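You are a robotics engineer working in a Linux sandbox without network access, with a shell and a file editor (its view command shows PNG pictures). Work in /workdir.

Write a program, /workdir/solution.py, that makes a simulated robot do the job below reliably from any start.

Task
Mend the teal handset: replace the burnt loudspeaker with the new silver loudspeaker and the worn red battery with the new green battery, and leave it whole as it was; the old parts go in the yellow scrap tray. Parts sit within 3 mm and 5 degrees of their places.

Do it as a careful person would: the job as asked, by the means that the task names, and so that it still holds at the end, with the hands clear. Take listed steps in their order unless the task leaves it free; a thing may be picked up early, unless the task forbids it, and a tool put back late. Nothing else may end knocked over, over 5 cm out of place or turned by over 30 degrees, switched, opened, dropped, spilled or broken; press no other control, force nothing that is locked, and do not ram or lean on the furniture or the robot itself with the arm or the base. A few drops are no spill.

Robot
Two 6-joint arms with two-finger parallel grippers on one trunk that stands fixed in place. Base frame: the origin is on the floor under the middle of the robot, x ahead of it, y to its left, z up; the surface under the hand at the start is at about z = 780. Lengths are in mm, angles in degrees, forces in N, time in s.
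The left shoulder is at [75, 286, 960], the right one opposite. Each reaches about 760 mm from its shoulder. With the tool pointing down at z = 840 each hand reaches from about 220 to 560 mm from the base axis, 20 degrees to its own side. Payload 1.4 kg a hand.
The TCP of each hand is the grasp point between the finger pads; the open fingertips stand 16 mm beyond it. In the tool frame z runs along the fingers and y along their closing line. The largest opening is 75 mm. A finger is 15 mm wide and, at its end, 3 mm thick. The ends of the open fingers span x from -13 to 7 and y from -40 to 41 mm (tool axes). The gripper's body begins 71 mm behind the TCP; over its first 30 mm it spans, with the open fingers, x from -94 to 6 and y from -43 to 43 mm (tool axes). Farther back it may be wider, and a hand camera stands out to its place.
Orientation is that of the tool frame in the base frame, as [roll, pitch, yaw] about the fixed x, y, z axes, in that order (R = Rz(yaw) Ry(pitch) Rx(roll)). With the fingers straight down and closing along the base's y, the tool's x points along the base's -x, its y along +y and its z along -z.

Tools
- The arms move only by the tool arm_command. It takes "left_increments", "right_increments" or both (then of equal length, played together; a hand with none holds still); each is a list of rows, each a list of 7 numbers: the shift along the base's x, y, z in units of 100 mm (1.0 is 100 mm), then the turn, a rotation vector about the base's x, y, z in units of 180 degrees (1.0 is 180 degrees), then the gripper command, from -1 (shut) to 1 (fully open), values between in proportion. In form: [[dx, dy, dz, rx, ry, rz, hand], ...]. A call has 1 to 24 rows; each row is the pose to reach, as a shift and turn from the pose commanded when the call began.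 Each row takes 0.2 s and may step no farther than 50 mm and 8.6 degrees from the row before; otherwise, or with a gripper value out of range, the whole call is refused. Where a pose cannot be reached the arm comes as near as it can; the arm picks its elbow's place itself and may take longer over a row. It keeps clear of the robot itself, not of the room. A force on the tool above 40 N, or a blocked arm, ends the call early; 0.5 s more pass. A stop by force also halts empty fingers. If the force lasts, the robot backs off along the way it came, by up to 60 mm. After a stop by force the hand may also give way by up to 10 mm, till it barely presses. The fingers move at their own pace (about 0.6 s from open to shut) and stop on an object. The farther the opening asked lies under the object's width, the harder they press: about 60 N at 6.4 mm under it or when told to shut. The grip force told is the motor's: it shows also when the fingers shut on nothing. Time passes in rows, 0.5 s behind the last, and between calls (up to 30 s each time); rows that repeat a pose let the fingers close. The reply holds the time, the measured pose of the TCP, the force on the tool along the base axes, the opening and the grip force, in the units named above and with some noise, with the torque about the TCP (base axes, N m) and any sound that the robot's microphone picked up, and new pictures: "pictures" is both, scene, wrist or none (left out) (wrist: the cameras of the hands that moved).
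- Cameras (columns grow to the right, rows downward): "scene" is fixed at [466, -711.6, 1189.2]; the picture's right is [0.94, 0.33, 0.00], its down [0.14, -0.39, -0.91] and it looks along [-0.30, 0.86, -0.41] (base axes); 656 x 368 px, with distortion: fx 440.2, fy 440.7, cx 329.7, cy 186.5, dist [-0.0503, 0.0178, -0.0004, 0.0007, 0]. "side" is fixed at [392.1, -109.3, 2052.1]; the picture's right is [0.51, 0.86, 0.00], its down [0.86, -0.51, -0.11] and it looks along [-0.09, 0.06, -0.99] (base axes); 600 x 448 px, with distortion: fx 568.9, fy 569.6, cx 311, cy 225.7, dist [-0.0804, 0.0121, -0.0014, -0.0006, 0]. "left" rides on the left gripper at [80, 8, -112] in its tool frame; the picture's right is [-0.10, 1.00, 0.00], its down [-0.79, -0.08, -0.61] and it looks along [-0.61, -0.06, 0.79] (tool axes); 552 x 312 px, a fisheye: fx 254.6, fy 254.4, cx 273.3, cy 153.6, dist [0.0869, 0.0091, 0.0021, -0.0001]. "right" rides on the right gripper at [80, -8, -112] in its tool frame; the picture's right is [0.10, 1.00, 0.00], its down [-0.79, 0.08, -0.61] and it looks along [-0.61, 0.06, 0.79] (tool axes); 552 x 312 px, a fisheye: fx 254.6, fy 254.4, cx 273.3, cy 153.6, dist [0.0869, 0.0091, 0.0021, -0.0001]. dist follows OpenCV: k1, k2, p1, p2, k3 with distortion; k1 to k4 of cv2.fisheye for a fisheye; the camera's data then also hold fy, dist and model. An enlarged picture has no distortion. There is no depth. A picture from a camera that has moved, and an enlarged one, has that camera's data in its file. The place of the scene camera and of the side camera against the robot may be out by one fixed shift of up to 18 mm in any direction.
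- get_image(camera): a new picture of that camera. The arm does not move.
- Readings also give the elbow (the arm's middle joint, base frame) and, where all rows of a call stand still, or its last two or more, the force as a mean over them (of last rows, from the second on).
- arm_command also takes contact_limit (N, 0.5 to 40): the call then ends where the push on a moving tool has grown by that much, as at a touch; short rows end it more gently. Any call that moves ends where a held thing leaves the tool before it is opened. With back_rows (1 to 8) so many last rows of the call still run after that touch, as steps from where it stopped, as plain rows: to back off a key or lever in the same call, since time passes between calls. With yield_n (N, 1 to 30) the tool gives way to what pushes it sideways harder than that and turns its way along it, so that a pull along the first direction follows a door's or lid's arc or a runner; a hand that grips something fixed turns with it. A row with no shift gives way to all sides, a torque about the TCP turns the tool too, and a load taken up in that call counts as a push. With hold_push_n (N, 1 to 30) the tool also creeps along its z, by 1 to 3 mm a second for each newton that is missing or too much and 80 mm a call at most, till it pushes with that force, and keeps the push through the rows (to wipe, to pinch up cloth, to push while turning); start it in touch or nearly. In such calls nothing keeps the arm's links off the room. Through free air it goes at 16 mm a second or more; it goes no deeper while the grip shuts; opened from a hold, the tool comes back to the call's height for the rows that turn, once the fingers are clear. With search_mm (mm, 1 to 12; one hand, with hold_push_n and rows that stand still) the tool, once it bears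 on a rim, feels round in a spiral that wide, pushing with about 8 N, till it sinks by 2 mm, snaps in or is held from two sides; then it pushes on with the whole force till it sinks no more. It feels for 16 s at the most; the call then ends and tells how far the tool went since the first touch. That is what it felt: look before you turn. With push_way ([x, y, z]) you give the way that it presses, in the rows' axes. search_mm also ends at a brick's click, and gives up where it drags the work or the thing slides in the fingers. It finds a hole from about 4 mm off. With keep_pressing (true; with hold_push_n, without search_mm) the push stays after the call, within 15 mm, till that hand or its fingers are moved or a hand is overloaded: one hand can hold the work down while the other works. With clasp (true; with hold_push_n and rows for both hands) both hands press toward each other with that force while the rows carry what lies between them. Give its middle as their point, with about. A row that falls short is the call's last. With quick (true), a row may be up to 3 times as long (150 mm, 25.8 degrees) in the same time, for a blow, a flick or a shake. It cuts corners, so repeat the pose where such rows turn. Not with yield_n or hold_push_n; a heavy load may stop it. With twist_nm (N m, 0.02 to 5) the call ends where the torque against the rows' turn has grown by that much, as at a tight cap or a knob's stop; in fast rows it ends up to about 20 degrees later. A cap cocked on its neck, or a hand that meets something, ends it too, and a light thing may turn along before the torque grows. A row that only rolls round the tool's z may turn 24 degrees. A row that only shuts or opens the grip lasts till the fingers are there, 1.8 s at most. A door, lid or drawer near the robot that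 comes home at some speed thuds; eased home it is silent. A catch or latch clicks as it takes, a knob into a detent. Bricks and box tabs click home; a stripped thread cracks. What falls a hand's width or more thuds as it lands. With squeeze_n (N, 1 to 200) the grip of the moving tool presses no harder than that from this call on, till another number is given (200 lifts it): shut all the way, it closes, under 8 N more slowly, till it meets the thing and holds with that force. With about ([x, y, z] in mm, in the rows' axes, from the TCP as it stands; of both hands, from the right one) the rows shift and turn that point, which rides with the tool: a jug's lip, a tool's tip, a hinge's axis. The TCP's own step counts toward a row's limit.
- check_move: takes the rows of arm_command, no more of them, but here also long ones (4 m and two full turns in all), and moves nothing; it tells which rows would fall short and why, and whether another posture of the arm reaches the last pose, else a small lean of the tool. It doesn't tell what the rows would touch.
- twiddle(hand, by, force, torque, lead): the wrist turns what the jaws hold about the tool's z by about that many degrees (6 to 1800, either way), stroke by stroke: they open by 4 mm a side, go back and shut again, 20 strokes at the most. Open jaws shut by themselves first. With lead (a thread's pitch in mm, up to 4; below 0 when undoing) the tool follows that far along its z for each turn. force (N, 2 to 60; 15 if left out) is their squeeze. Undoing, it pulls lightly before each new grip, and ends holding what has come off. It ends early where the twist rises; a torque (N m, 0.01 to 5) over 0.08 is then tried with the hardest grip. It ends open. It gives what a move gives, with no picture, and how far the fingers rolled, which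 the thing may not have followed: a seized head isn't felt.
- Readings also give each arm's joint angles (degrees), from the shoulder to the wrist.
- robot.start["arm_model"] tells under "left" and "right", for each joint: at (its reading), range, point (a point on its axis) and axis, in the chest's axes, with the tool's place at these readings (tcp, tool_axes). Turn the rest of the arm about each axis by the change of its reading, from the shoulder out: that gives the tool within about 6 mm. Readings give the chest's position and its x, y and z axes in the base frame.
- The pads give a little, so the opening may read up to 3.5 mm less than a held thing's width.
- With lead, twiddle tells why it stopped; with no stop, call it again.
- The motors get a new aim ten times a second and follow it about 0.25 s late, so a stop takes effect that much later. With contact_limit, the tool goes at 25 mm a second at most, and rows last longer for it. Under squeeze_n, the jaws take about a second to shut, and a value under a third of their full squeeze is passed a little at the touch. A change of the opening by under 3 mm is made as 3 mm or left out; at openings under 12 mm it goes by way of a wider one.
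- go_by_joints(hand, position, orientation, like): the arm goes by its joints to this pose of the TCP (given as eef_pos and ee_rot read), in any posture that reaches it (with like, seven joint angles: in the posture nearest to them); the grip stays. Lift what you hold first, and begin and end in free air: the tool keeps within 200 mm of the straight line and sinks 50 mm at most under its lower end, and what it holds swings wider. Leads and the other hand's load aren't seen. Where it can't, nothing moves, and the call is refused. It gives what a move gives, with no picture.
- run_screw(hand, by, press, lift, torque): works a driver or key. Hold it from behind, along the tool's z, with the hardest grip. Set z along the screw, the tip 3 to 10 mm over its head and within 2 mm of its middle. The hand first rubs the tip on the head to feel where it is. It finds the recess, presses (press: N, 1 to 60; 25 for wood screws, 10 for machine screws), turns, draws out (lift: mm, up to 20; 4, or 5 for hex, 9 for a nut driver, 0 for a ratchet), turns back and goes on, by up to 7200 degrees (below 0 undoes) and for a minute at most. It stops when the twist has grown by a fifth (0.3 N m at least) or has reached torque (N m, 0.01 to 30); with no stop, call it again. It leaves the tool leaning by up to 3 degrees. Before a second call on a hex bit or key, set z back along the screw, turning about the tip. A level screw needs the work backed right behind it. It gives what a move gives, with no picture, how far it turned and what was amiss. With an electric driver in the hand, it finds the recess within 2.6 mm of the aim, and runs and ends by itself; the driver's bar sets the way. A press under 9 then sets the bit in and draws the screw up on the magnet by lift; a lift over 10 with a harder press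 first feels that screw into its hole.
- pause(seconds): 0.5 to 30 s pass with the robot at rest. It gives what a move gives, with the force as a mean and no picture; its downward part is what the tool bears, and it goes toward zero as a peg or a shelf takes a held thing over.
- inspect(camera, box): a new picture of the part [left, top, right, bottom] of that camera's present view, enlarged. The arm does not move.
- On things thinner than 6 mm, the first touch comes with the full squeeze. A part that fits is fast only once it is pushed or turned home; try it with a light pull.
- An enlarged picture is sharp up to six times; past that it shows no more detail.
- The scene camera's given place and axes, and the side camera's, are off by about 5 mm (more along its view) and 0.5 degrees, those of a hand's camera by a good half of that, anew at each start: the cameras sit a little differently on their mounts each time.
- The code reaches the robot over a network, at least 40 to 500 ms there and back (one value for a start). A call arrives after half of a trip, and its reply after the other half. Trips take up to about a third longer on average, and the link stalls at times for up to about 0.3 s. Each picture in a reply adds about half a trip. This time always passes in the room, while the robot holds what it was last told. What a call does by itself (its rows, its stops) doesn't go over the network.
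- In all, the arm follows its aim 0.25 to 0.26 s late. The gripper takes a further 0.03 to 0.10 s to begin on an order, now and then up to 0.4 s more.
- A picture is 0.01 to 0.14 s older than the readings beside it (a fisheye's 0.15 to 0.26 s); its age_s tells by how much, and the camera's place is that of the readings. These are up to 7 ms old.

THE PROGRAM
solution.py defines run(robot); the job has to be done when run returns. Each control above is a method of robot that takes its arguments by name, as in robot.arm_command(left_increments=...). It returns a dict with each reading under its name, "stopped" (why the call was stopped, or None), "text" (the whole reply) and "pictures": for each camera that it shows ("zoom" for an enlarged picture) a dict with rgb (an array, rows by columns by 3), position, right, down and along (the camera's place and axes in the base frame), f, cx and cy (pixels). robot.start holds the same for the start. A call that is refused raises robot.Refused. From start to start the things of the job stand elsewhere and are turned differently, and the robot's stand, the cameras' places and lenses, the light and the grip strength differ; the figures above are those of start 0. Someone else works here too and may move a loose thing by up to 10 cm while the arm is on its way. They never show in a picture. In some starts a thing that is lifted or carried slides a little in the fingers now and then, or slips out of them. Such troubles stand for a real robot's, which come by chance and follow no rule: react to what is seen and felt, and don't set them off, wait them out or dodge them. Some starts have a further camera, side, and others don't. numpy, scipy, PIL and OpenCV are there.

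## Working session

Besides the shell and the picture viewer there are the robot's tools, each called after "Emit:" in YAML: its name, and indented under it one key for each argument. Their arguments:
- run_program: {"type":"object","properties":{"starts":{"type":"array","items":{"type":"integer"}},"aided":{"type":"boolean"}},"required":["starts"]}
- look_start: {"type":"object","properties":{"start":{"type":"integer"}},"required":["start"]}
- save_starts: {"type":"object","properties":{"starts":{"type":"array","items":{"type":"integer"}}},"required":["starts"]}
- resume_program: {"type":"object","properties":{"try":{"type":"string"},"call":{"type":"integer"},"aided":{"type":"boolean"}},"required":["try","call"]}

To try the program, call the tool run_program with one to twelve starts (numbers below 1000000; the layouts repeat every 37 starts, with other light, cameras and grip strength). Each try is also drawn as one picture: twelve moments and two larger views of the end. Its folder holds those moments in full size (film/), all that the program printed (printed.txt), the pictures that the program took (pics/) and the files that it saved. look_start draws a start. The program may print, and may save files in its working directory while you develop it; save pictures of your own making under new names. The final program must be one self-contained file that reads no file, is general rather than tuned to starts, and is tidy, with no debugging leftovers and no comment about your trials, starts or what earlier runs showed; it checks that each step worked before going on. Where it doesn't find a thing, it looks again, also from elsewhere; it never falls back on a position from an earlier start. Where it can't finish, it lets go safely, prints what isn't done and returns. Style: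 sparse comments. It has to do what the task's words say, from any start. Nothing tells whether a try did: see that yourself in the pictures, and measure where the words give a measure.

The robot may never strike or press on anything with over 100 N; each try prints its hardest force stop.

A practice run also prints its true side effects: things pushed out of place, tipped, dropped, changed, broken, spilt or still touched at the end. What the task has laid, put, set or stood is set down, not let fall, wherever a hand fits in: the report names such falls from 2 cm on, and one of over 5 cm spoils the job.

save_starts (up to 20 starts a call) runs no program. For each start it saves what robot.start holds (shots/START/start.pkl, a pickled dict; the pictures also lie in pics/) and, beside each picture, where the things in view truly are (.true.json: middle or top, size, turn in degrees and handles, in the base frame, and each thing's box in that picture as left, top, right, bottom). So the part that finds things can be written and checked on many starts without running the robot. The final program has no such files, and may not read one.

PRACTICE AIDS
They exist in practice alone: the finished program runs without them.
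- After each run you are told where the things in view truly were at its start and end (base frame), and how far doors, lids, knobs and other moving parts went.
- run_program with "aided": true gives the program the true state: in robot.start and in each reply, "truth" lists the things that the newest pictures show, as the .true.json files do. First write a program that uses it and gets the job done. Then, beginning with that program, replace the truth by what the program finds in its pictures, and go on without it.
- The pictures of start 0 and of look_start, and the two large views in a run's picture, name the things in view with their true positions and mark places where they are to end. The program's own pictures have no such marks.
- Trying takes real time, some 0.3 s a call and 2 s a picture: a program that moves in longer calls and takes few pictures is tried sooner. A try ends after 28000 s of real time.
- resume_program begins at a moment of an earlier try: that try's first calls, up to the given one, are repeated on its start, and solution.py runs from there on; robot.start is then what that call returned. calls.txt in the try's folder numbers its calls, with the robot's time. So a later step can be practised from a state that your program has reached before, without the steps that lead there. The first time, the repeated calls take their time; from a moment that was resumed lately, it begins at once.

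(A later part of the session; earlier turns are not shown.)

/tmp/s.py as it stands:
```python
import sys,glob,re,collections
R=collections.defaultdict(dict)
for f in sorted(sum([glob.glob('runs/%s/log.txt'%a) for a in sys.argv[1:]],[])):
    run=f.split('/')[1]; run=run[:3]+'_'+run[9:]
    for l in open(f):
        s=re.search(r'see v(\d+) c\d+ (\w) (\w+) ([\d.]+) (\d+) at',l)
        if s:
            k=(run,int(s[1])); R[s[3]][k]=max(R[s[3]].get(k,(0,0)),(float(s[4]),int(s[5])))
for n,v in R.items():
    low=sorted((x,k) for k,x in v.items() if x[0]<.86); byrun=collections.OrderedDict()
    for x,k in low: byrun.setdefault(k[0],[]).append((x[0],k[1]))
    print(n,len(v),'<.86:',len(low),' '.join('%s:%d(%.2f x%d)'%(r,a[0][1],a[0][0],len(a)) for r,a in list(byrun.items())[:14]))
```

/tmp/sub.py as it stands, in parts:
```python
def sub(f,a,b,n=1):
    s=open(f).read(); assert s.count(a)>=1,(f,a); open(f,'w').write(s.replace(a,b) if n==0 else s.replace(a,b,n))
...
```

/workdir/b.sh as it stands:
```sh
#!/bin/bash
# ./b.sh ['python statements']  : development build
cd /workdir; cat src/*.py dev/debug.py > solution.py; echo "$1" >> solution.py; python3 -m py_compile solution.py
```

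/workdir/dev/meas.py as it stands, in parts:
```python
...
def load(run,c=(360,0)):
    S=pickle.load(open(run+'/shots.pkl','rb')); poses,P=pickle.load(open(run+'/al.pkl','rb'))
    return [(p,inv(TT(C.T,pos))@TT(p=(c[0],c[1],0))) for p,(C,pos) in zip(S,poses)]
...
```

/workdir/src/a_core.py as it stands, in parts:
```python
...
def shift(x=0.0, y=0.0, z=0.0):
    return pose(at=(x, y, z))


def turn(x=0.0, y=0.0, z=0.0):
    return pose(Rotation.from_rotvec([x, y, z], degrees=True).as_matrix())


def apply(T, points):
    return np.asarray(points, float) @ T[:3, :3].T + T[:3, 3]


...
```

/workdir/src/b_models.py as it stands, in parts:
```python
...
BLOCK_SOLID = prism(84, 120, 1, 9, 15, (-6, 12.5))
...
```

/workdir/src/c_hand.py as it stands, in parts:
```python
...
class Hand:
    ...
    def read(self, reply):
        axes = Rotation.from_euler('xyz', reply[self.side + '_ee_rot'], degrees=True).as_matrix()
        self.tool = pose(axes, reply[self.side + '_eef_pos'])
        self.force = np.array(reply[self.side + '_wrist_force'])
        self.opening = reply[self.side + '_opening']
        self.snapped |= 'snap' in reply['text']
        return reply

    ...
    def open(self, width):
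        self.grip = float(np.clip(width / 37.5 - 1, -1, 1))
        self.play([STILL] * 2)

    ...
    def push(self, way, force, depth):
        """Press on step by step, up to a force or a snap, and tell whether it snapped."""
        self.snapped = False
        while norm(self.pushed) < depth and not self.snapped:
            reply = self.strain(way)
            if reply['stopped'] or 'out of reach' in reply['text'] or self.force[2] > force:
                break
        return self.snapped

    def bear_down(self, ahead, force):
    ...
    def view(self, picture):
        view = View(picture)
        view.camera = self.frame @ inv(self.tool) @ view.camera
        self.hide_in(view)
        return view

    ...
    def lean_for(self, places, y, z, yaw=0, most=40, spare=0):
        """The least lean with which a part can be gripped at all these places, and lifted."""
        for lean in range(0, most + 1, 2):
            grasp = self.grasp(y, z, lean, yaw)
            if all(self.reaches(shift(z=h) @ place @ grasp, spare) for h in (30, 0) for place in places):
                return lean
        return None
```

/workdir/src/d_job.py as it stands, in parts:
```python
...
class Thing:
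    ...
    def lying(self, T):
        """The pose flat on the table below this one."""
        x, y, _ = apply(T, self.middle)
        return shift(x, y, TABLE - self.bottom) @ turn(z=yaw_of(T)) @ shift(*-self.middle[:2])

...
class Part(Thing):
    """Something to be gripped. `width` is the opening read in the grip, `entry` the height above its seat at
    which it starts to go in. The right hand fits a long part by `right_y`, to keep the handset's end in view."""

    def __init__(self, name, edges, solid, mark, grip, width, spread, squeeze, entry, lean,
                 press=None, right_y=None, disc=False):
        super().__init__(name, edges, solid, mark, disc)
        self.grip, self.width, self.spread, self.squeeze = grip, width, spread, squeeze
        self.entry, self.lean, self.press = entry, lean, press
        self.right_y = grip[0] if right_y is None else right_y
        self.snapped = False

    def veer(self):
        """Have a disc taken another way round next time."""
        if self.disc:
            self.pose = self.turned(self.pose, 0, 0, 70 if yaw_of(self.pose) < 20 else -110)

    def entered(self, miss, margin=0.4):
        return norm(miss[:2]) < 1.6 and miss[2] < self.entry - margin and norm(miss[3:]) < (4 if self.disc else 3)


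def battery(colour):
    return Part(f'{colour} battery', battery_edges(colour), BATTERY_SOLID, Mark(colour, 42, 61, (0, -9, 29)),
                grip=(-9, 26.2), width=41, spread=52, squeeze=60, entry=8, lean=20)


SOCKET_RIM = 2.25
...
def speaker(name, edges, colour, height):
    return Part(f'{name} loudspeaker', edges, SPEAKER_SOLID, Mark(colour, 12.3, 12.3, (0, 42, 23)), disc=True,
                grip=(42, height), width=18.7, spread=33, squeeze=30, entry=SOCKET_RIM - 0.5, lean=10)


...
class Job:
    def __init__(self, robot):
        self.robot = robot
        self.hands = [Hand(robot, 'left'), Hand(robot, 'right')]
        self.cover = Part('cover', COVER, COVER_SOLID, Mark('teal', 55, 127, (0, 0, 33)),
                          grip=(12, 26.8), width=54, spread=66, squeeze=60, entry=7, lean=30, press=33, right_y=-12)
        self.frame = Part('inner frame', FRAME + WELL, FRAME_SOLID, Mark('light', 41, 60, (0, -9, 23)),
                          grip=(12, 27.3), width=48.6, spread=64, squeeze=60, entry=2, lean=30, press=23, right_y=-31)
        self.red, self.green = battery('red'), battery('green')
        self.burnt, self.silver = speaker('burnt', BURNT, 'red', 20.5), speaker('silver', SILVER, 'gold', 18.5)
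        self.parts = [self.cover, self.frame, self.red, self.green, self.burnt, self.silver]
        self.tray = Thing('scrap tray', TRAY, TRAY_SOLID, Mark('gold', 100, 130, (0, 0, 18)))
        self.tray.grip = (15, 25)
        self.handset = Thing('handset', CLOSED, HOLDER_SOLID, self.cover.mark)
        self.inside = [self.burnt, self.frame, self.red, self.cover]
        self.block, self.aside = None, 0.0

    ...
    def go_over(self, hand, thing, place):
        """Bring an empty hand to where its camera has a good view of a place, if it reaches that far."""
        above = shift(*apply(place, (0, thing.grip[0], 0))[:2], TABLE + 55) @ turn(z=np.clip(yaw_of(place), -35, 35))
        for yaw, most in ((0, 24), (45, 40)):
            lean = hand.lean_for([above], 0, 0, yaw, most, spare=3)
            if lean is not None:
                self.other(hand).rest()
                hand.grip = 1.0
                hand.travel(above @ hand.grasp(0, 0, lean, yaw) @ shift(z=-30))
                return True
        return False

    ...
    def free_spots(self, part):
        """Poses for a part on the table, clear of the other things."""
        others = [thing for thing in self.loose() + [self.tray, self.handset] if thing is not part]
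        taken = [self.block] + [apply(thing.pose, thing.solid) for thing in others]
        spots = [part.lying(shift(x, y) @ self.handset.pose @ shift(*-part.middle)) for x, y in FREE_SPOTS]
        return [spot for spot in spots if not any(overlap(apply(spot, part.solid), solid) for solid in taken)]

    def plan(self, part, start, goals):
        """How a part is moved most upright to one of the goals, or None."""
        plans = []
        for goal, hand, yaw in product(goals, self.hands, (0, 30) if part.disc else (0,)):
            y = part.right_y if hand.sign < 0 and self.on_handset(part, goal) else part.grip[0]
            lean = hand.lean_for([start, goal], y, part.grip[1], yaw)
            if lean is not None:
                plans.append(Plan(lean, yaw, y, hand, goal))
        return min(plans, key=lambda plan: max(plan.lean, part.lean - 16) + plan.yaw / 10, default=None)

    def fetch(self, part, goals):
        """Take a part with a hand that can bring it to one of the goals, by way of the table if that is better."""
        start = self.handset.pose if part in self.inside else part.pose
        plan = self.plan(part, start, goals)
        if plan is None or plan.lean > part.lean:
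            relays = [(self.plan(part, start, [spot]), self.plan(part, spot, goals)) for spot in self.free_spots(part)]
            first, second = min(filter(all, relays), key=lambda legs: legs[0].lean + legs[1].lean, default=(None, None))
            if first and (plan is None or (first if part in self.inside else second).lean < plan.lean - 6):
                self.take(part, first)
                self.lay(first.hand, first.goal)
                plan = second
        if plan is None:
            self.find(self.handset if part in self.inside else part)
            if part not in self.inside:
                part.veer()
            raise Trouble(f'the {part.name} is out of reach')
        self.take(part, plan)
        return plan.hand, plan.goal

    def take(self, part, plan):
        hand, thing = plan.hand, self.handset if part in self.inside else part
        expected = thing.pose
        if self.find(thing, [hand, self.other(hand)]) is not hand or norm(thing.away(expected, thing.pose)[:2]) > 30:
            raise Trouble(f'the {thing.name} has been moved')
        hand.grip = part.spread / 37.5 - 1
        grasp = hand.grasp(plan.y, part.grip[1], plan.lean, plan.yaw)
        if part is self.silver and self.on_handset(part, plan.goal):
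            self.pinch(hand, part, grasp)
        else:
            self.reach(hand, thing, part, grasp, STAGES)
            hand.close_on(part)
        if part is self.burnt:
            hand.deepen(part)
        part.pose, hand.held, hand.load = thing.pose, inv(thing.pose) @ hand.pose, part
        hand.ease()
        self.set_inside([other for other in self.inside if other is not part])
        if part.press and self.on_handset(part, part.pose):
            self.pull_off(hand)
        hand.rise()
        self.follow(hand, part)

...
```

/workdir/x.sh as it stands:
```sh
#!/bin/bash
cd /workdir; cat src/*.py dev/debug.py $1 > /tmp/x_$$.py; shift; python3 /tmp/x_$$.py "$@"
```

View /workdir/runs/067_start28/film.png

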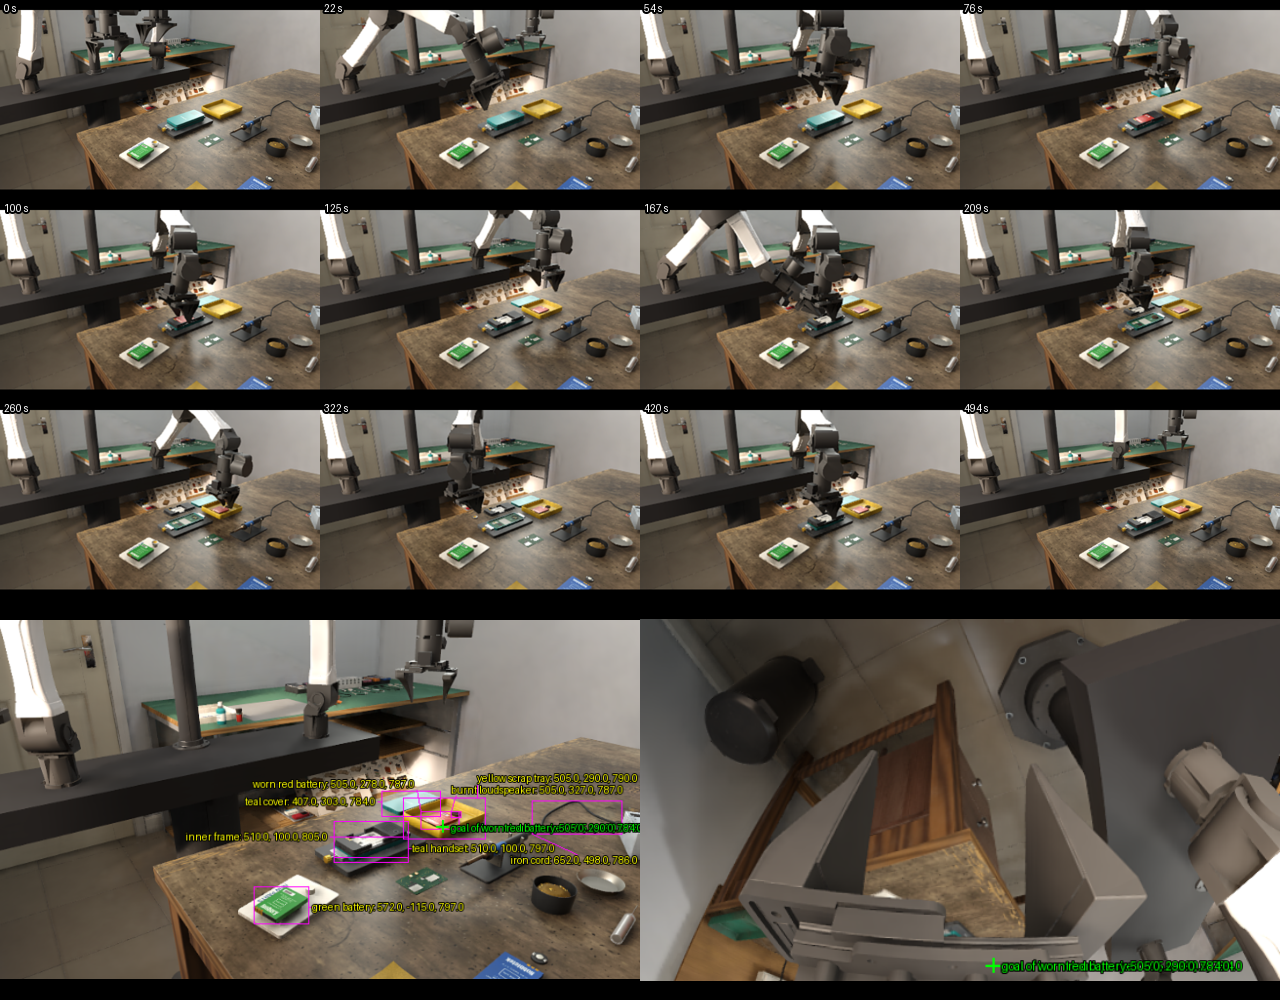

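```bash
cd /workdir && sed -n 1,70p src/a_core.py && cat src/b_models.py
```

```text
"""Replace the loudspeaker and the battery of the teal handset.

Poses are 4 x 4 matrices in mm. Every part is modelled where it sits in the handset: the origin is on
the table under the holder's middle, y runs towards the loudspeaker and z up. A hand's readings are
some millimetres and degrees off, so each hand steers by what its own camera sees of a thing.
"""
from collections import namedtuple
from itertools import product

import cv2
import numpy as np
from numpy.linalg import inv, norm
from scipy.ndimage import gaussian_filter1d
from scipy.spatial.transform import Rotation

TABLE = 780.0


class Trouble(Exception):
    """A step that did not work."""


# ---------------------------------------------------------------- geometry

def pose(axes=np.eye(3), at=(0, 0, 0)):
    T = np.eye(4)
    T[:3, :3], T[:3, 3] = axes, at
    return T


def shift(x=0.0, y=0.0, z=0.0):
    return pose(at=(x, y, z))


def turn(x=0.0, y=0.0, z=0.0):
    return pose(Rotation.from_rotvec([x, y, z], degrees=True).as_matrix())


def apply(T, points):
    return np.asarray(points, float) @ T[:3, :3].T + T[:3, 3]


def rotvec(T):
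    return Rotation.from_matrix(T[:3, :3]).as_rotvec(degrees=True)


def yaw_of(T):
    return np.degrees(np.arctan2(T[1, 0], T[0, 0]))


def levelled(T):
    return pose(turn(z=yaw_of(T))[:3, :3], T[:3, 3])


def difference(start, end):
    """Shift and turn from one pose to another, along and about the base's axes."""
    return np.r_[end[:3, 3] - start[:3, 3], rotvec(end @ inv(start))]


def moved(start, way):
    return pose((turn(*way[3:]) @ start)[:3, :3], start[:3, 3] + way[:3])


DOWN = turn(y=180)


# ---------------------------------------------------------------- pictures

COLOURS = {
    'teal': (-1.0, 0.1, 0.9), 'green': (-0.6, 1.2, -0.6), 'red': (1.0, -0.5, -0.5),

# ---------------------------------------------------------------- models

def holder_edges(under):
    jaws = outline(33.45, 152.45, 0.3, step=1)
    return [
        edge(jaws, 18.7, 'light', wall=-1, where=lambda x, y: abs(y) > 65, under=under),
        edge(jaws, 18, 'light', wall=1, weight=0.3, where=lambda x, y: (abs(y) > 65) & (abs(x) > 5), under=under),
        edge(outline(40, 127.45, 0, step=1.5), 18.7, 'light', sign=-1, wall=1, where=lambda x, y: abs(x) < 15, under=under),
        edge(outline(91.9, 176, 6.3, step=3), 11.35, 'steel', wall=-1, weight=0.3,
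             where=lambda x, y: (y > 0) | (abs(x) > 9), under=under),
        edge(outline(54.1, 125.7, 7), 12.7, 'teal', wall=1, weight=0.5, where=lambda x, y: abs(x) > 19),
    ]


def off_centre(edges, x):
    """The model of a handset in its holder, with the holder's edges so far to the side."""
    return [e._replace(points=e.points + (x, 0, 0)) for e in edges[:4]] + edges[4:]


def pad_edges(opening):
    """The outline of the two fingertips against the teal cover, in the frame of their flat ends."""
    points, along, out = [], [], []
    for side in (1, -1):
        y = side * opening / 2
        for a, b, n, count in (((4.5, y, 0), (-4.5, y, 0), (0, -side, 0), 10),
                               ((-6.5, y, -1), (-14, y, -7.5), (0, -side, 0), 6),
                               ((5.3, y + 0.4 * side, 0), (5.3, y + 0.9 * side, 0), (1, 0, 1), 3),
                               ((5.7, y + 1.7 * side, 0.25), (5.7, y + 2.2 * side, 0.25), (1, 0, 1), 3)):
            points += list(np.linspace(a, b, count))
            along += [np.subtract(b, a)] * count
            out += [n] * count
    return [Edge(np.array(points), np.array(along), np.array(out, float), 'cyan', -1, 0, 1.0, ())]


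def finger_solids(opening):
    profile = ((7, -7, 1, 4), (7, -35, -24, 9), (7, -95, -61, 30))
    solids = [np.array([(x, side * (opening / 2 + t), z) for near, far, z, thick in pair
                        for x in (near, far) for t in (-1, thick)])
              for side in (1, -1) for pair in (profile[:2], profile[1:])]
    return solids + [np.array([(x, y, z) for x in (7, -95) for y in (-60, 60) for z in (-61, -86)], float)]


def polygon(corners, step=1.5):
    """Points and outward normals along corners given anticlockwise."""
    sides = []
    for a, b in zip(np.array(corners, float), np.roll(corners, -1, axis=0)):
        count = int(norm(b - a) / step)
        sides.append((np.linspace(a, b, count + 2)[1:-1], np.tile((b - a)[::-1] * [1, -1] / norm(b - a), (count, 1))))
    return joined(sides)


def battery_edges(colour):
    return [
        edge(outline(42, 60.7, 1, (0, -8.95)), 28.8, colour, wall=-1),
        edge(outline(16.9, 12.4, 1.2, (0.05, -11.3), 1.5), 29.1, colour, sign=-1, weight=0.5),
        edge(outline(19.4, 6.8, 0, (-7.55, 13.55), 1.5), 29.1, colour, sign=-1),
    ]


def disc_edges(colour, sign):
    """The raised middle of a loudspeaker."""
    return [edge(circle(12.27, (0, 42), 0.7), z, colour, sign, wall) for z, wall in ((23, -1), (22.6, 1))]


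COVER_SOLID = prism(55, 126.8, 7, 24, 33)
FRAME_SOLID = np.r_[prism(54, 126, 7, 21, 23), prism(49.6, 122, 6, 19, 31)]
BATTERY_SOLID = prism(42, 60.7, 1, 23, 29, (0, -8.95))
SPEAKER_SOLID = prism(20, 20, 10, 17, 23, (0, 42))
BODY_SOLID = prism(54, 126, 7, 12, 21)
HOLDER_SOLID = np.r_[prism(92, 176, 6, 0, 12), COVER_SOLID]
TRAY_SOLID = prism(100, 130, 10, 0, 20)
BLOCK_SOLID = prism(84, 120, 1, 9, 15, (-6, 12.5))

COVER = [
    edge(outline(55.05, 126.4, 7), 32.3, 'teal', wall=-1),
    edge(outline(55, 126.6, 7), 24.2, 'teal', wall=1, weight=0.4),
    edge(circle(8.35, (18.1, 41.05), 0.8), 32.9, 'light'),
    edge(circle(6.1, (18.1, 41.05), 0.8), 32.9, 'light', sign=-1),
]
CONTACTS = joined([outline(3, 4.2, 0, (x, -41.9), 1.2) for x in (-15.95, -10.9, -5.9)])
FRAME = [
    edge(circle(8.35, (14.9, 40.9), 1), 31.05, 'light'),
    edge(circle(6.65, (14.9, 40.9), 1), 31.05, 'light', sign=-1),
    edge(CONTACTS, 31.05, 'gold', weight=0.5, where=lambda x, y: y < -40),
]
WELL = [
    edge(outline(41.1, 60, 1, (0, -8.9)), 22.75, 'light', wall=-1),
    edge(outline(42.7, 61.75, 0, (0, -8.8)), 31, 'light', wall=1, where=lambda x, y: (y < -23) | (y > 5)),
    edge(polygon([(0.05, -32.9), (4.1, -22.1), (-4, -22.1)]), 22.7, 'light', sign=-1),
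]
RIM = [
    edge(outline(54, 126, 7, (0, 0.1)), 21, 'teal', wall=-1),
    edge(outline(49.5, 121.6, 5.1), 20.9, 'teal', sign=-1, weight=0.5),
    edge(outline(36.2, 29.55, 0.5, (0, -4.9)), 17.05, 'light'),
]
SEAM = [edge(outline(53.6, 125.4, 7, (0.1, 0.2)), 20.6, 'teal', sign=-1, wall=1, weight=0.5)]
FOOT = [edge(outline(92, 176, 6.3, step=3), 2.5, 'steel', wall=1, weight=0.7)]
BURNT, SILVER = disc_edges('brown', -1), disc_edges('gold', 1)
UPTURNED = [edge(circle(19.8, (0, 42), 1.1), z, 'rust', wall=wall) for z, wall in ((18.2, 1), (22.8, -1))]
GLARING = [
    SILVER[1],
    edge(circle(12.5, (0, 42), 0.7), 22.55, 'light', sign=-1, wall=1),
    edge(circle(19.5, (0, 42), 0.8), 22.8, 'light', wall=-1),
]
TRAY = [edge(outline(100, 130, 10, step=3), 19, 'yellow', where=lambda x, y: (abs(x) < 40) | (abs(y) < 55))]

CLOSED = holder_edges([BODY_SOLID, COVER_SOLID]) + COVER
FRAMED = holder_edges([BODY_SOLID, FRAME_SOLID]) + FRAME + SEAM
BARE = holder_edges([BODY_SOLID]) + RIM
FROM_THE_SIDE = holder_edges([BODY_SOLID, COVER_SOLID]) + SEAM + FOOT
```

```bash
cd /workdir && rm -rf src_old5 && cp -r src src_old5 && cat /tmp/sub.py && python3 - <<'E'
exec(open('/tmp/sub.py').read())
sub(D,'''    """Something to be gripped. `width` is the opening read in the grip, `entry` the height above its seat at
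    which it starts to go in. The right hand fits a long part by `right_y`, to keep the handset's end in view."""

    def __init__(self, name, edges, solid, mark, grip, width, spread, squeeze, entry, lean,
                 press=None, right_y=None, disc=False):
        super().__init__(name, edges, solid, mark, disc)
        self.grip, self.width, self.spread, self.squeeze = grip, width, spread, squeeze
''','''    """Something to be gripped. `widths` gives the opening read in the grip for each yaw of the fingers, `entry`
    the height above its seat at which it starts to go in. The right hand fits a long part by `right_y`, to keep
    the handset's end in view."""

    def __init__(self, name, edges, solid, mark, grip, widths, play, squeeze, entry, lean,
                 press=None, right_y=None, disc=False):
        super().__init__(name, edges, solid, mark, disc)
        self.grip, self.widths, self.width, self.play, self.squeeze = grip, widths, widths[0], play, squeeze
''')
sub(D,'''        self.snapped = False

    def veer(self):''','''        self.snapped = False

    @property
    def spread(self):
        return self.width + self.play

    def veer(self):''')
sub(D,"grip=(-9, 26.2), width=41, spread=52,","grip=(-9, 26.2), widths={0: 41, 90: 59.7}, play=11,")
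sub(D,"""grip=(42, height), width=18.7, spread=33, squeeze=30, entry=SOCKET_RIM - 0.5, lean=10)""","""grip=(42, height), widths=dict.fromkeys((0, 30, 90), 18.7), play=14.3, squeeze=30,
                entry=SOCKET_RIM - 0.5, lean=10)""")
sub(D,"grip=(12, 26.8), width=54, spread=66,","grip=(12, 26.8), widths={0: 54}, play=12,")
sub(D,"grip=(12, 27.3), width=48.6, spread=64,","grip=(12, 27.3), widths={0: 48.6}, play=15.4,")
sub(D,"for yaw, most in ((0, 24), (45, 40)):\n            lean = hand.lean_for([above]","for yaw, most in ((0, 24), (45, 40), (90, 40)):\n            lean = hand.lean_for([above]")
sub(D,'''    def plan(self, part, start, goals):
        """How a part is moved most upright to one of the goals, or None."""
        plans = []
        for goal, hand, yaw in product(goals, self.hands, (0, 30) if part.disc else (0,)):
''','''    def plan(self, part, start, goals, most_yaw=30):
        """How a part is moved most upright to one of the goals, or None."""
        plans = []
        for goal, hand, yaw in product(goals, self.hands, [yaw for yaw in part.widths if yaw <= most_yaw]):
''')
sub(D,'''    def fetch(self, part, goals):''','''    def relay(self, part, start, goals, most_yaw=30):
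        """The two plans that move a part most upright by way of a spot on the table, or None twice."""
        relays = [(self.plan(part, start, [spot], most_yaw), self.plan(part, spot, goals)) for spot in self.free_spots(part)]
        return min(filter(all, relays), key=lambda legs: legs[0].lean + legs[1].lean, default=(None, None))

    def fetch(self, part, goals):''')
sub(D,'''            relays = [(self.plan(part, start, [spot]), self.plan(part, spot, goals)) for spot in self.free_spots(part)]
            first, second = min(filter(all, relays), key=lambda legs: legs[0].lean + legs[1].lean, default=(None, None))
''','''            first, second = self.relay(part, start, goals)
            if not (first or plan or part in self.inside):  # a lengthwise grip reaches farthest
                first, second = self.relay(part, start, goals, most_yaw=90)
''')
sub(D,'''        hand.grip = part.spread / 37.5 - 1
''','''        part.width = part.widths[plan.yaw]
        hand.grip = part.spread / 37.5 - 1
''')
E
cat > /tmp/p28.py <<'E'
class R: start=pickle.load(open('/workdir/shots/28/start.pkl','rb'))
J=Job(R); P=builtins.print
J.handset.pose=shift(510,100,780); J.tray.pose=shift(505,290,780)
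J.cover.pose=J.cover.lying(shift(405,300)); J.inside=[J.silver,J.frame]
def s(p): return None if p is None else '%s l%d y%d %s'%(p.hand.side[0],p.lean,p.yaw,np.round(p.goal[:2,3]))
for x,y,yw in ((572,-115,14),(572,-115,-14),(620,-115,14),(660,-115,14),(640,-190,14),(640,-40,-14),(600,-215,0),(680,-115,0)):
    g=shift(x,y,771)@turn(z=yw)@shift(y=9); J.green.pose=g; J.block=apply(g,BLOCK_SOLID)
    t=time.time()
    P(x,y,yw,s(J.plan(J.green,g,[J.handset.pose])),[s(p) for p in J.relay(J.green,g,[J.handset.pose])],[s(p) for p in J.relay(J.green,g,[J.handset.pose],90)],'%.1f'%(time.time()-t))
E
./x.sh /tmp/p28.py
```

```text
def sub(f,a,b,n=1):
    s=open(f).read(); assert s.count(a)>=1,(f,a); open(f,'w').write(s.replace(a,b) if n==0 else s.replace(a,b,n))
def between(f,a,b,new):
    s=open(f).read(); i=s.index(a); j=s.index(b,i); open(f,'w').write(s[:i]+new+s[j:])
A,B,C,D=['/workdir/src/%s.py'%n for n in ('a_core','b_models','c_hand','d_job')]
G='/workdir/dev/debug.py'
572 -115 14 None [None, None] ['r l20 y90 [405.  59.]', 'l l6 y0 [510. 100.]'] 4.0
572 -115 -14 None ['r l26 y0 [405.  59.]', 'l l6 y0 [510. 100.]'] ['r l26 y0 [405.  59.]', 'l l6 y0 [510. 100.]'] 3.7
620 -115 14 None [None, None] ['r l28 y90 [405.  59.]', 'l l6 y0 [510. 100.]'] 4.3
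660 -115 14 None [None, None] ['r l38 y90 [405. 169.]', 'l l6 y0 [510. 100.]'] 4.2
640 -190 14 None [None, None] ['r l30 y90 [405.  59.]', 'l l6 y0 [510. 100.]'] 4.0
640 -40 -14 None [None, None] [None, None] 4.2
600 -215 0 None [None, None] ['r l20 y90 [405.  59.]', 'l l6 y0 [510. 100.]'] 4.4
680 -115 0 None [None, None] [None, None] 4.2
```

```bash
cd /workdir && ./b.sh 'TRIES=6'
```

```text
(no output)
```

Emit:
run_program:
  starts: [28,65,102,139,26,27,25]

```text
start 28: the program ran to its end; ended at 664 s after 586 calls; force stops 0; side effects: none; picture: runs/069_start28/film.png
truly, at the start (base frame, mm): silver loudspeaker middle [558.0, -59.0, 797.0], turned -76.0 degrees; green battery middle [572.0, -115.0, 797.0], turned -76.0 degrees; teal handset middle [510.0, 100.0, 797.0], turned -90.0 degrees; inner frame middle [510.0, 100.0, 805.0], turned -90.0 degrees; teal cover middle [510.0, 100.0, 809.0], turned -90.0 degrees; yellow scrap tray top [505.0, 290.0, 784.0], turned -90.0 degrees; steel phone holder middle [510.0, 100.0, 789.0], turned -90.0 degrees; spares block middle [561.0, -95.0, 787.0], turned -76.0 degrees; yellow scrap tray middle [505.0, 290.0, 790.0], turned -90.0 degrees; speaker board middle [625.0, 100.0, 781.0], turned -90.0 degrees
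truly, at the end (base frame, mm): silver loudspeaker middle [510.0, 142.0, 800.0], turned -91.0 degrees; green battery middle [510.0, 91.0, 806.0], turned -90.0 degrees; teal handset middle [510.0, 100.0, 797.0], turned -90.0 degrees; inner frame middle [510.0, 100.0, 805.0], turned -90.0 degrees; teal cover middle [510.0, 100.0, 809.0], turned -90.0 degrees; burnt loudspeaker middle [504.0, 328.0, 787.0], turned -90.0 degrees; worn red battery middle [505.0, 275.0, 787.0], turned -90.0 degrees; yellow scrap tray top [505.0, 290.0, 784.0], turned -90.0 degrees; yellow scrap tray middle [505.0, 290.0, 790.0], turned -90.0 degrees; iron cord middle [652.0, 498.0, 786.0]
truly, parts that move: station heat knob turns from -120 (shut) to 120 (open) degrees: -120 at the start, -120 to -120 on the way, -120 at the end; top drawer slides from 0 (shut) to 273 (open) mm: 0 at the start, 0 to 0 on the way, 0 at the end
The handset is mended and the old parts are in the scrap tray.

start 65: the program ran to its end; ended at 739 s after 609 calls; force stops 0; side effects: none; picture: runs/069_start65/film.png
truly, at the start (base frame, mm): silver loudspeaker middle [558.0, -59.0, 797.0], turned -76.0 degrees; green battery middle [572.0, -115.0, 797.0], turned -76.0 degrees; teal handset middle [510.0, 100.0, 797.0], turned -90.0 degrees; inner frame middle [510.0, 100.0, 805.0], turned -90.0 degrees; teal cover middle [510.0, 100.0, 809.0], turned -90.0 degrees; yellow scrap tray top [505.0, 290.0, 784.0], turned -90.0 degrees; yellow scrap tray middle [505.0, 290.0, 790.0], turned -90.0 degrees; steel phone holder middle [510.0, 100.0, 789.0], turned -90.0 degrees; soldering iron middle [665.0, 226.0, 811.0], turned 0.0 degrees; speaker board middle [625.0, 100.0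, 781.0], turned -90.0 degrees; iron rest middle [665.0, 235.0, 800.0], turned -90.0 degrees
truly, at the end (base frame, mm): silver loudspeaker middle [509.0, 141.0, 800.0], turned -90.0 degrees; green battery middle [509.0, 89.0, 806.0], turned -90.0 degrees; teal handset middle [509.0, 99.0, 797.0], turned -90.0 degrees; inner frame middle [509.0, 99.0, 805.0], turned -90.0 degrees; teal cover middle [509.0, 99.0, 809.0], turned -90.0 degrees; burnt loudspeaker middle [504.0, 327.0, 787.0], turned -90.0 degrees; worn red battery middle [504.0, 276.0, 787.0], turned -90.0 degrees; yellow scrap tray top [505.0, 290.0, 784.0], turned -90.0 degrees; yellow scrap tray middle [505.0, 290.0, 790.0], turned -90.0 degrees; iron cord middle [652.0, 498.0, 786.0]
truly, parts that move: station heat knob turns from -120 (shut) to 120 (open) degrees: -120 at the start, -120 to -120 on the way, -120 at the end
The handset is mended and the old parts are in the scrap tray.

start 102: the program ran to its end; ended at 663 s after 597 calls; force stops 0; side effects: none; picture: runs/069_start102/film.png
truly, at the start (base frame, mm): silver loudspeaker middle [558.0, -59.0, 797.0], turned -76.0 degrees; green battery middle [572.0, -115.0, 797.0], turned -76.0 degrees; teal handset middle [510.0, 100.0, 797.0], turned -90.0 degrees; inner frame middle [510.0, 100.0, 805.0], turned -90.0 degrees; teal cover middle [510.0, 100.0, 809.0], turned -90.0 degrees; yellow scrap tray top [505.0, 290.0, 784.0], turned -90.0 degrees; steel phone holder middle [510.0, 100.0, 789.0], turned -90.0 degrees; yellow scrap tray middle [505.0, 290.0, 790.0], turned -90.0 degrees; spares block middle [561.0, -95.0, 787.0], turned -76.0 degrees; speaker board middle [625.0, 100.0, 781.0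], turned -90.0 degrees; soldering iron middle [665.0, 226.0, 811.0], turned 0.0 degrees; iron rest middle [665.0, 235.0, 800.0], turned -90.0 degrees
truly, at the end (base frame, mm): silver loudspeaker middle [509.0, 141.0, 800.0], turned -90.0 degrees; green battery middle [508.0, 90.0, 806.0], turned -90.0 degrees; teal handset middle [509.0, 99.0, 797.0], turned -90.0 degrees; inner frame middle [509.0, 99.0, 805.0], turned -90.0 degrees; teal cover middle [509.0, 99.0, 809.0], turned -90.0 degrees; burnt loudspeaker middle [504.0, 328.0, 787.0], turned -84.0 degrees; worn red battery middle [505.0, 282.0, 787.0], turned -90.0 degrees; yellow scrap tray top [505.0, 290.0, 784.0], turned -90.0 degrees; yellow scrap tray middle [505.0, 290.0, 790.0], turned -90.0 degrees; iron cord middle [652.0, 498.0, 786.0]
truly, parts that move: station heat knob turns from -120 (shut) to 120 (open) degrees: -120 at the start, -120 to -120 on the way, -120 at the end; top drawer slides from 0 (shut) to 273 (open) mm: 0 at the start, 0 to 0 on the way, 0 at the end
The handset is mended and the old parts are in the scrap tray.

start 139: the program ran to its end; ended at 692 s after 614 calls; force stops 0; side effects: none; picture: runs/069_start139/film.png
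truly, at the start (base frame, mm): silver loudspeaker middle [558.0, -59.0, 797.0], turned -76.0 degrees; green battery middle [572.0, -115.0, 797.0], turned -76.0 degrees; teal handset middle [510.0, 100.0, 797.0], turned -90.0 degrees; inner frame middle [510.0, 100.0, 805.0], turned -90.0 degrees; teal cover middle [510.0, 100.0, 809.0], turned -90.0 degrees; yellow scrap tray top [505.0, 290.0, 784.0], turned -90.0 degrees; steel phone holder middle [510.0, 100.0, 789.0], turned -90.0 degrees; yellow scrap tray middle [505.0, 290.0, 790.0], turned -90.0 degrees; spares block middle [561.0, -95.0, 787.0], turned -76.0 degrees; speaker board middle [625.0, 100.0, 781.0], turned -90.0 degrees; soldering iron middle [665.0, 226.0, 811.0], turned 0.0 degrees; iron rest middle [665.0, 235.0, 800.0], turned -90.0 degrees
truly, at the end (base frame, mm): silver loudspeaker middle [510.0, 142.0, 800.0], turned -91.0 degrees; green battery middle [510.0, 91.0, 806.0], turned -90.0 degrees; teal handset middle [510.0, 100.0, 797.0], turned -90.0 degrees; inner frame middle [510.0, 100.0, 805.0], turned -90.0 degrees; teal cover middle [510.0, 100.0, 809.0], turned -90.0 degrees; burnt loudspeaker middle [505.0, 327.0, 787.0], turned -91.0 degrees; worn red battery middle [505.0, 275.0, 787.0], turned -90.0 degrees; yellow scrap tray top [505.0, 290.0, 784.0], turned -90.0 degrees; yellow scrap tray middle [505.0, 290.0, 790.0], turned -90.0 degrees; iron cord middle [652.0, 498.0, 786.0]
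truly, parts that move: station heat knob turns from -120 (shut) to 120 (open) degrees: -120 at the start, -120 to -120 on the way, -120 at the end; top drawer slides from 0 (shut) to 273 (open) mm: 0 at the start, 0 to 0 on the way, 0 at the end
The handset is mended and the old parts are in the scrap tray.

start 26: the program ran to its end; ended at 787 s after 602 calls; force stops 0; side effects: none; picture: runs/069_start26/film.png
truly, at the start (base frame, mm): silver loudspeaker middle [492.0, -214.0, 797.0], turned -111.0 degrees; green battery middle [471.0, -268.0, 797.0], turned -111.0 degrees; teal handset middle [460.0, -50.0, 797.0], turned -90.0 degrees; inner frame middle [460.0, -50.0, 805.0], turned -90.0 degrees; teal cover middle [460.0, -50.0, 809.0], turned -90.0 degrees; yellow scrap tray top [455.0, 140.0, 784.0], turned -90.0 degrees; spares block middle [473.0, -246.0, 787.0], turned -111.0 degrees; yellow scrap tray middle [455.0, 140.0, 790.0], turned -90.0 degrees; steel phone holder middle [460.0, -50.0, 789.0], turned -90.0 degrees; speaker board middle [575.0, -50.0, 781.0], turned -90.0 degrees; soldering iron middle [615.0, 76.0, 811.0], turned 0.0 degrees; iron rest middle [615.0, 85.0, 800.0], turned -90.0 degrees
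truly, at the end (base frame, mm): silver loudspeaker middle [460.0, -8.0, 800.0], turned -91.0 degrees; green battery middle [459.0, -58.0, 806.0], turned -90.0 degrees; teal handset middle [460.0, -49.0, 797.0], turned -90.0 degrees; inner frame middle [460.0, -49.0, 805.0], turned -90.0 degrees; teal cover middle [460.0, -49.0, 809.0], turned -90.0 degrees; burnt loudspeaker middle [454.0, 178.0, 787.0], turned -91.0 degrees; worn red battery middle [454.0, 126.0, 787.0], turned -90.0 degrees; yellow scrap tray top [455.0, 140.0, 784.0], turned -90.0 degrees; spares block middle [473.0, -246.0, 787.0], turned -111.0 degrees; iron cord middle [602.0, 348.0, 786.0]; yellow scrap tray middle [455.0, 140.0, 790.0], turned -90.0 degrees
truly, parts that move: station heat knob turns from -120 (shut) to 120 (open) degrees: -120 at the start, -120 to -120 on the way, -120 at the end; top drawer slides from 0 (shut) to 273 (open) mm: 0 at the start, 0 to 0 on the way, 0 at the end
Trouble: the red battery is not where it was.
The handset is mended and the old parts are in the scrap tray.

start 27: the program ran to its end; ended at 613 s after 537 calls; force stops 0; side effects: none; picture: runs/069_start27/film.png
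truly, at the start (base frame, mm): silver loudspeaker middle [421.0, -270.0, 797.0], turned -88.0 degrees; green battery middle [423.0, -328.0, 797.0], turned -88.0 degrees; teal handset middle [510.0, -100.0, 797.0], turned -90.0 degrees; inner frame middle [510.0, -100.0, 805.0], turned -90.0 degrees; teal cover middle [510.0, -100.0, 809.0], turned -90.0 degrees; yellow scrap tray top [505.0, 90.0, 784.0], turned -90.0 degrees; spares block middle [416.0, -307.0, 787.0], turned -88.0 degrees; steel phone holder middle [510.0, -100.0, 789.0], turned -90.0 degrees; yellow scrap tray middle [505.0, 90.0, 790.0], turned -90.0 degrees; speaker board middle [625.0, -100.0, 781.0], turned -90.0 degrees; soldering iron middle [665.0, 26.0, 811.0], turned 0.0 degrees
truly, at the end (base frame, mm): silver loudspeaker middle [510.0, -58.0, 800.0], turned -90.0 degrees; green battery middle [510.0, -109.0, 806.0], turned -90.0 degrees; teal handset middle [510.0, -100.0, 797.0], turned -90.0 degrees; inner frame middle [510.0, -100.0, 805.0], turned -90.0 degrees; teal cover middle [510.0, -100.0, 809.0], turned -90.0 degrees; burnt loudspeaker middle [506.0, 124.0, 787.0], turned -91.0 degrees; worn red battery middle [507.0, 75.0, 787.0], turned -90.0 degrees; yellow scrap tray top [505.0, 90.0, 784.0], turned -90.0 degrees; spares block middle [416.0, -307.0, 787.0], turned -88.0 degrees
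truly, parts that move: top drawer slides from 0 (shut) to 273 (open) mm: 0 at the start, 0 to 0 on the way, 0 at the end; station heat knob turns from -120 (shut) to 120 (open) degrees: -120 at the start, -120 to -120 on the way, -120 at the end
The handset is mended and the old parts are in the scrap tray.

start 25: the program ran to its end; ended at 539 s after 534 calls; force stops 0; side effects: none; picture: runs/069_start25/film.png
truly, at the start (base frame, mm): silver loudspeaker middle [272.0, -107.0, 797.0], turned -65.0 degrees; green battery middle [296.0, -160.0, 797.0], turned -65.0 degrees; teal handset middle [360.0, 50.0, 797.0], turned -90.0 degrees; inner frame middle [360.0, 50.0, 805.0], turned -90.0 degrees; teal cover middle [360.0, 50.0, 809.0], turned -90.0 degrees; yellow scrap tray top [355.0, 240.0, 784.0], turned -90.0 degrees; spares block middle [282.0, -142.0, 787.0], turned -65.0 degrees; steel phone holder middle [360.0, 50.0, 789.0], turned -90.0 degrees; yellow scrap tray middle [355.0, 240.0, 790.0], turned -90.0 degrees; soldering iron middle [515.0, 176.0, 811.0], turned 0.0 degrees; speaker board middle [475.0, 50.0, 781.0], turned -90.0 degrees; iron rest middle [515.0, 185.0, 800.0], turned -90.0 degrees; brass wool middle [625.0, 150.0, 794.0]; brass wool pot middle [625.0, 150.0, 795.0], turned -90.0 degrees; screw dish middle [645.0, 250.0, 787.0], turned -90.0 degrees; yellow cloth middle [661.0, -184.0, 783.0], its own corners [[580.0, -112.0, 787.0], [590.0, -259.0, 783.0], [737.0, -254.0, 784.0], [724.0, -111.0, 783.0]], 100% lying open
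truly, at the end (base frame, mm): silver loudspeaker middle [360.0, 90.0, 800.0], turned -90.0 degrees; green battery middle [360.0, 39.0, 806.0], turned -90.0 degrees; teal handset middle [360.0, 48.0, 797.0], turned -90.0 degrees; inner frame middle [360.0, 48.0, 805.0], turned -90.0 degrees; teal cover middle [360.0, 48.0, 809.0], turned -90.0 degrees; burnt loudspeaker middle [356.0, 278.0, 787.0], turned -90.0 degrees; worn red battery middle [355.0, 225.0, 787.0], turned -90.0 degrees; yellow scrap tray top [355.0, 240.0, 784.0], turned -90.0 degrees; iron cord middle [502.0, 448.0, 786.0]; yellow scrap tray middle [355.0, 240.0, 790.0], turned -90.0 degrees; SIM adapter middle [582.0, 473.0, 781.0], turned 4.0 degrees; spares block middle [282.0, -142.0, 787.0], turned -65.0 degrees; plastic card middle [616.0, 506.0, 780.0], turned -178.0 degrees; soldering iron middle [515.0, 176.0, 811.0], turned 0.0 degrees; soldering station middle [638.0, 444.0, 805.0], turned -148.0 degrees; iron rest middle [515.0, 185.0, 800.0], turned -90.0 degrees
truly, parts that move: station heat knob turns from -120 (shut) to 120 (open) degrees: -120 at the start, -120 to -120 on the way, -120 at the end; top drawer slides from 0 (shut) to 273 (open) mm: 0 at the start, 0 to 0 on the way, 0 at the end
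The handset is mended and the old parts are in the scrap tray.
```

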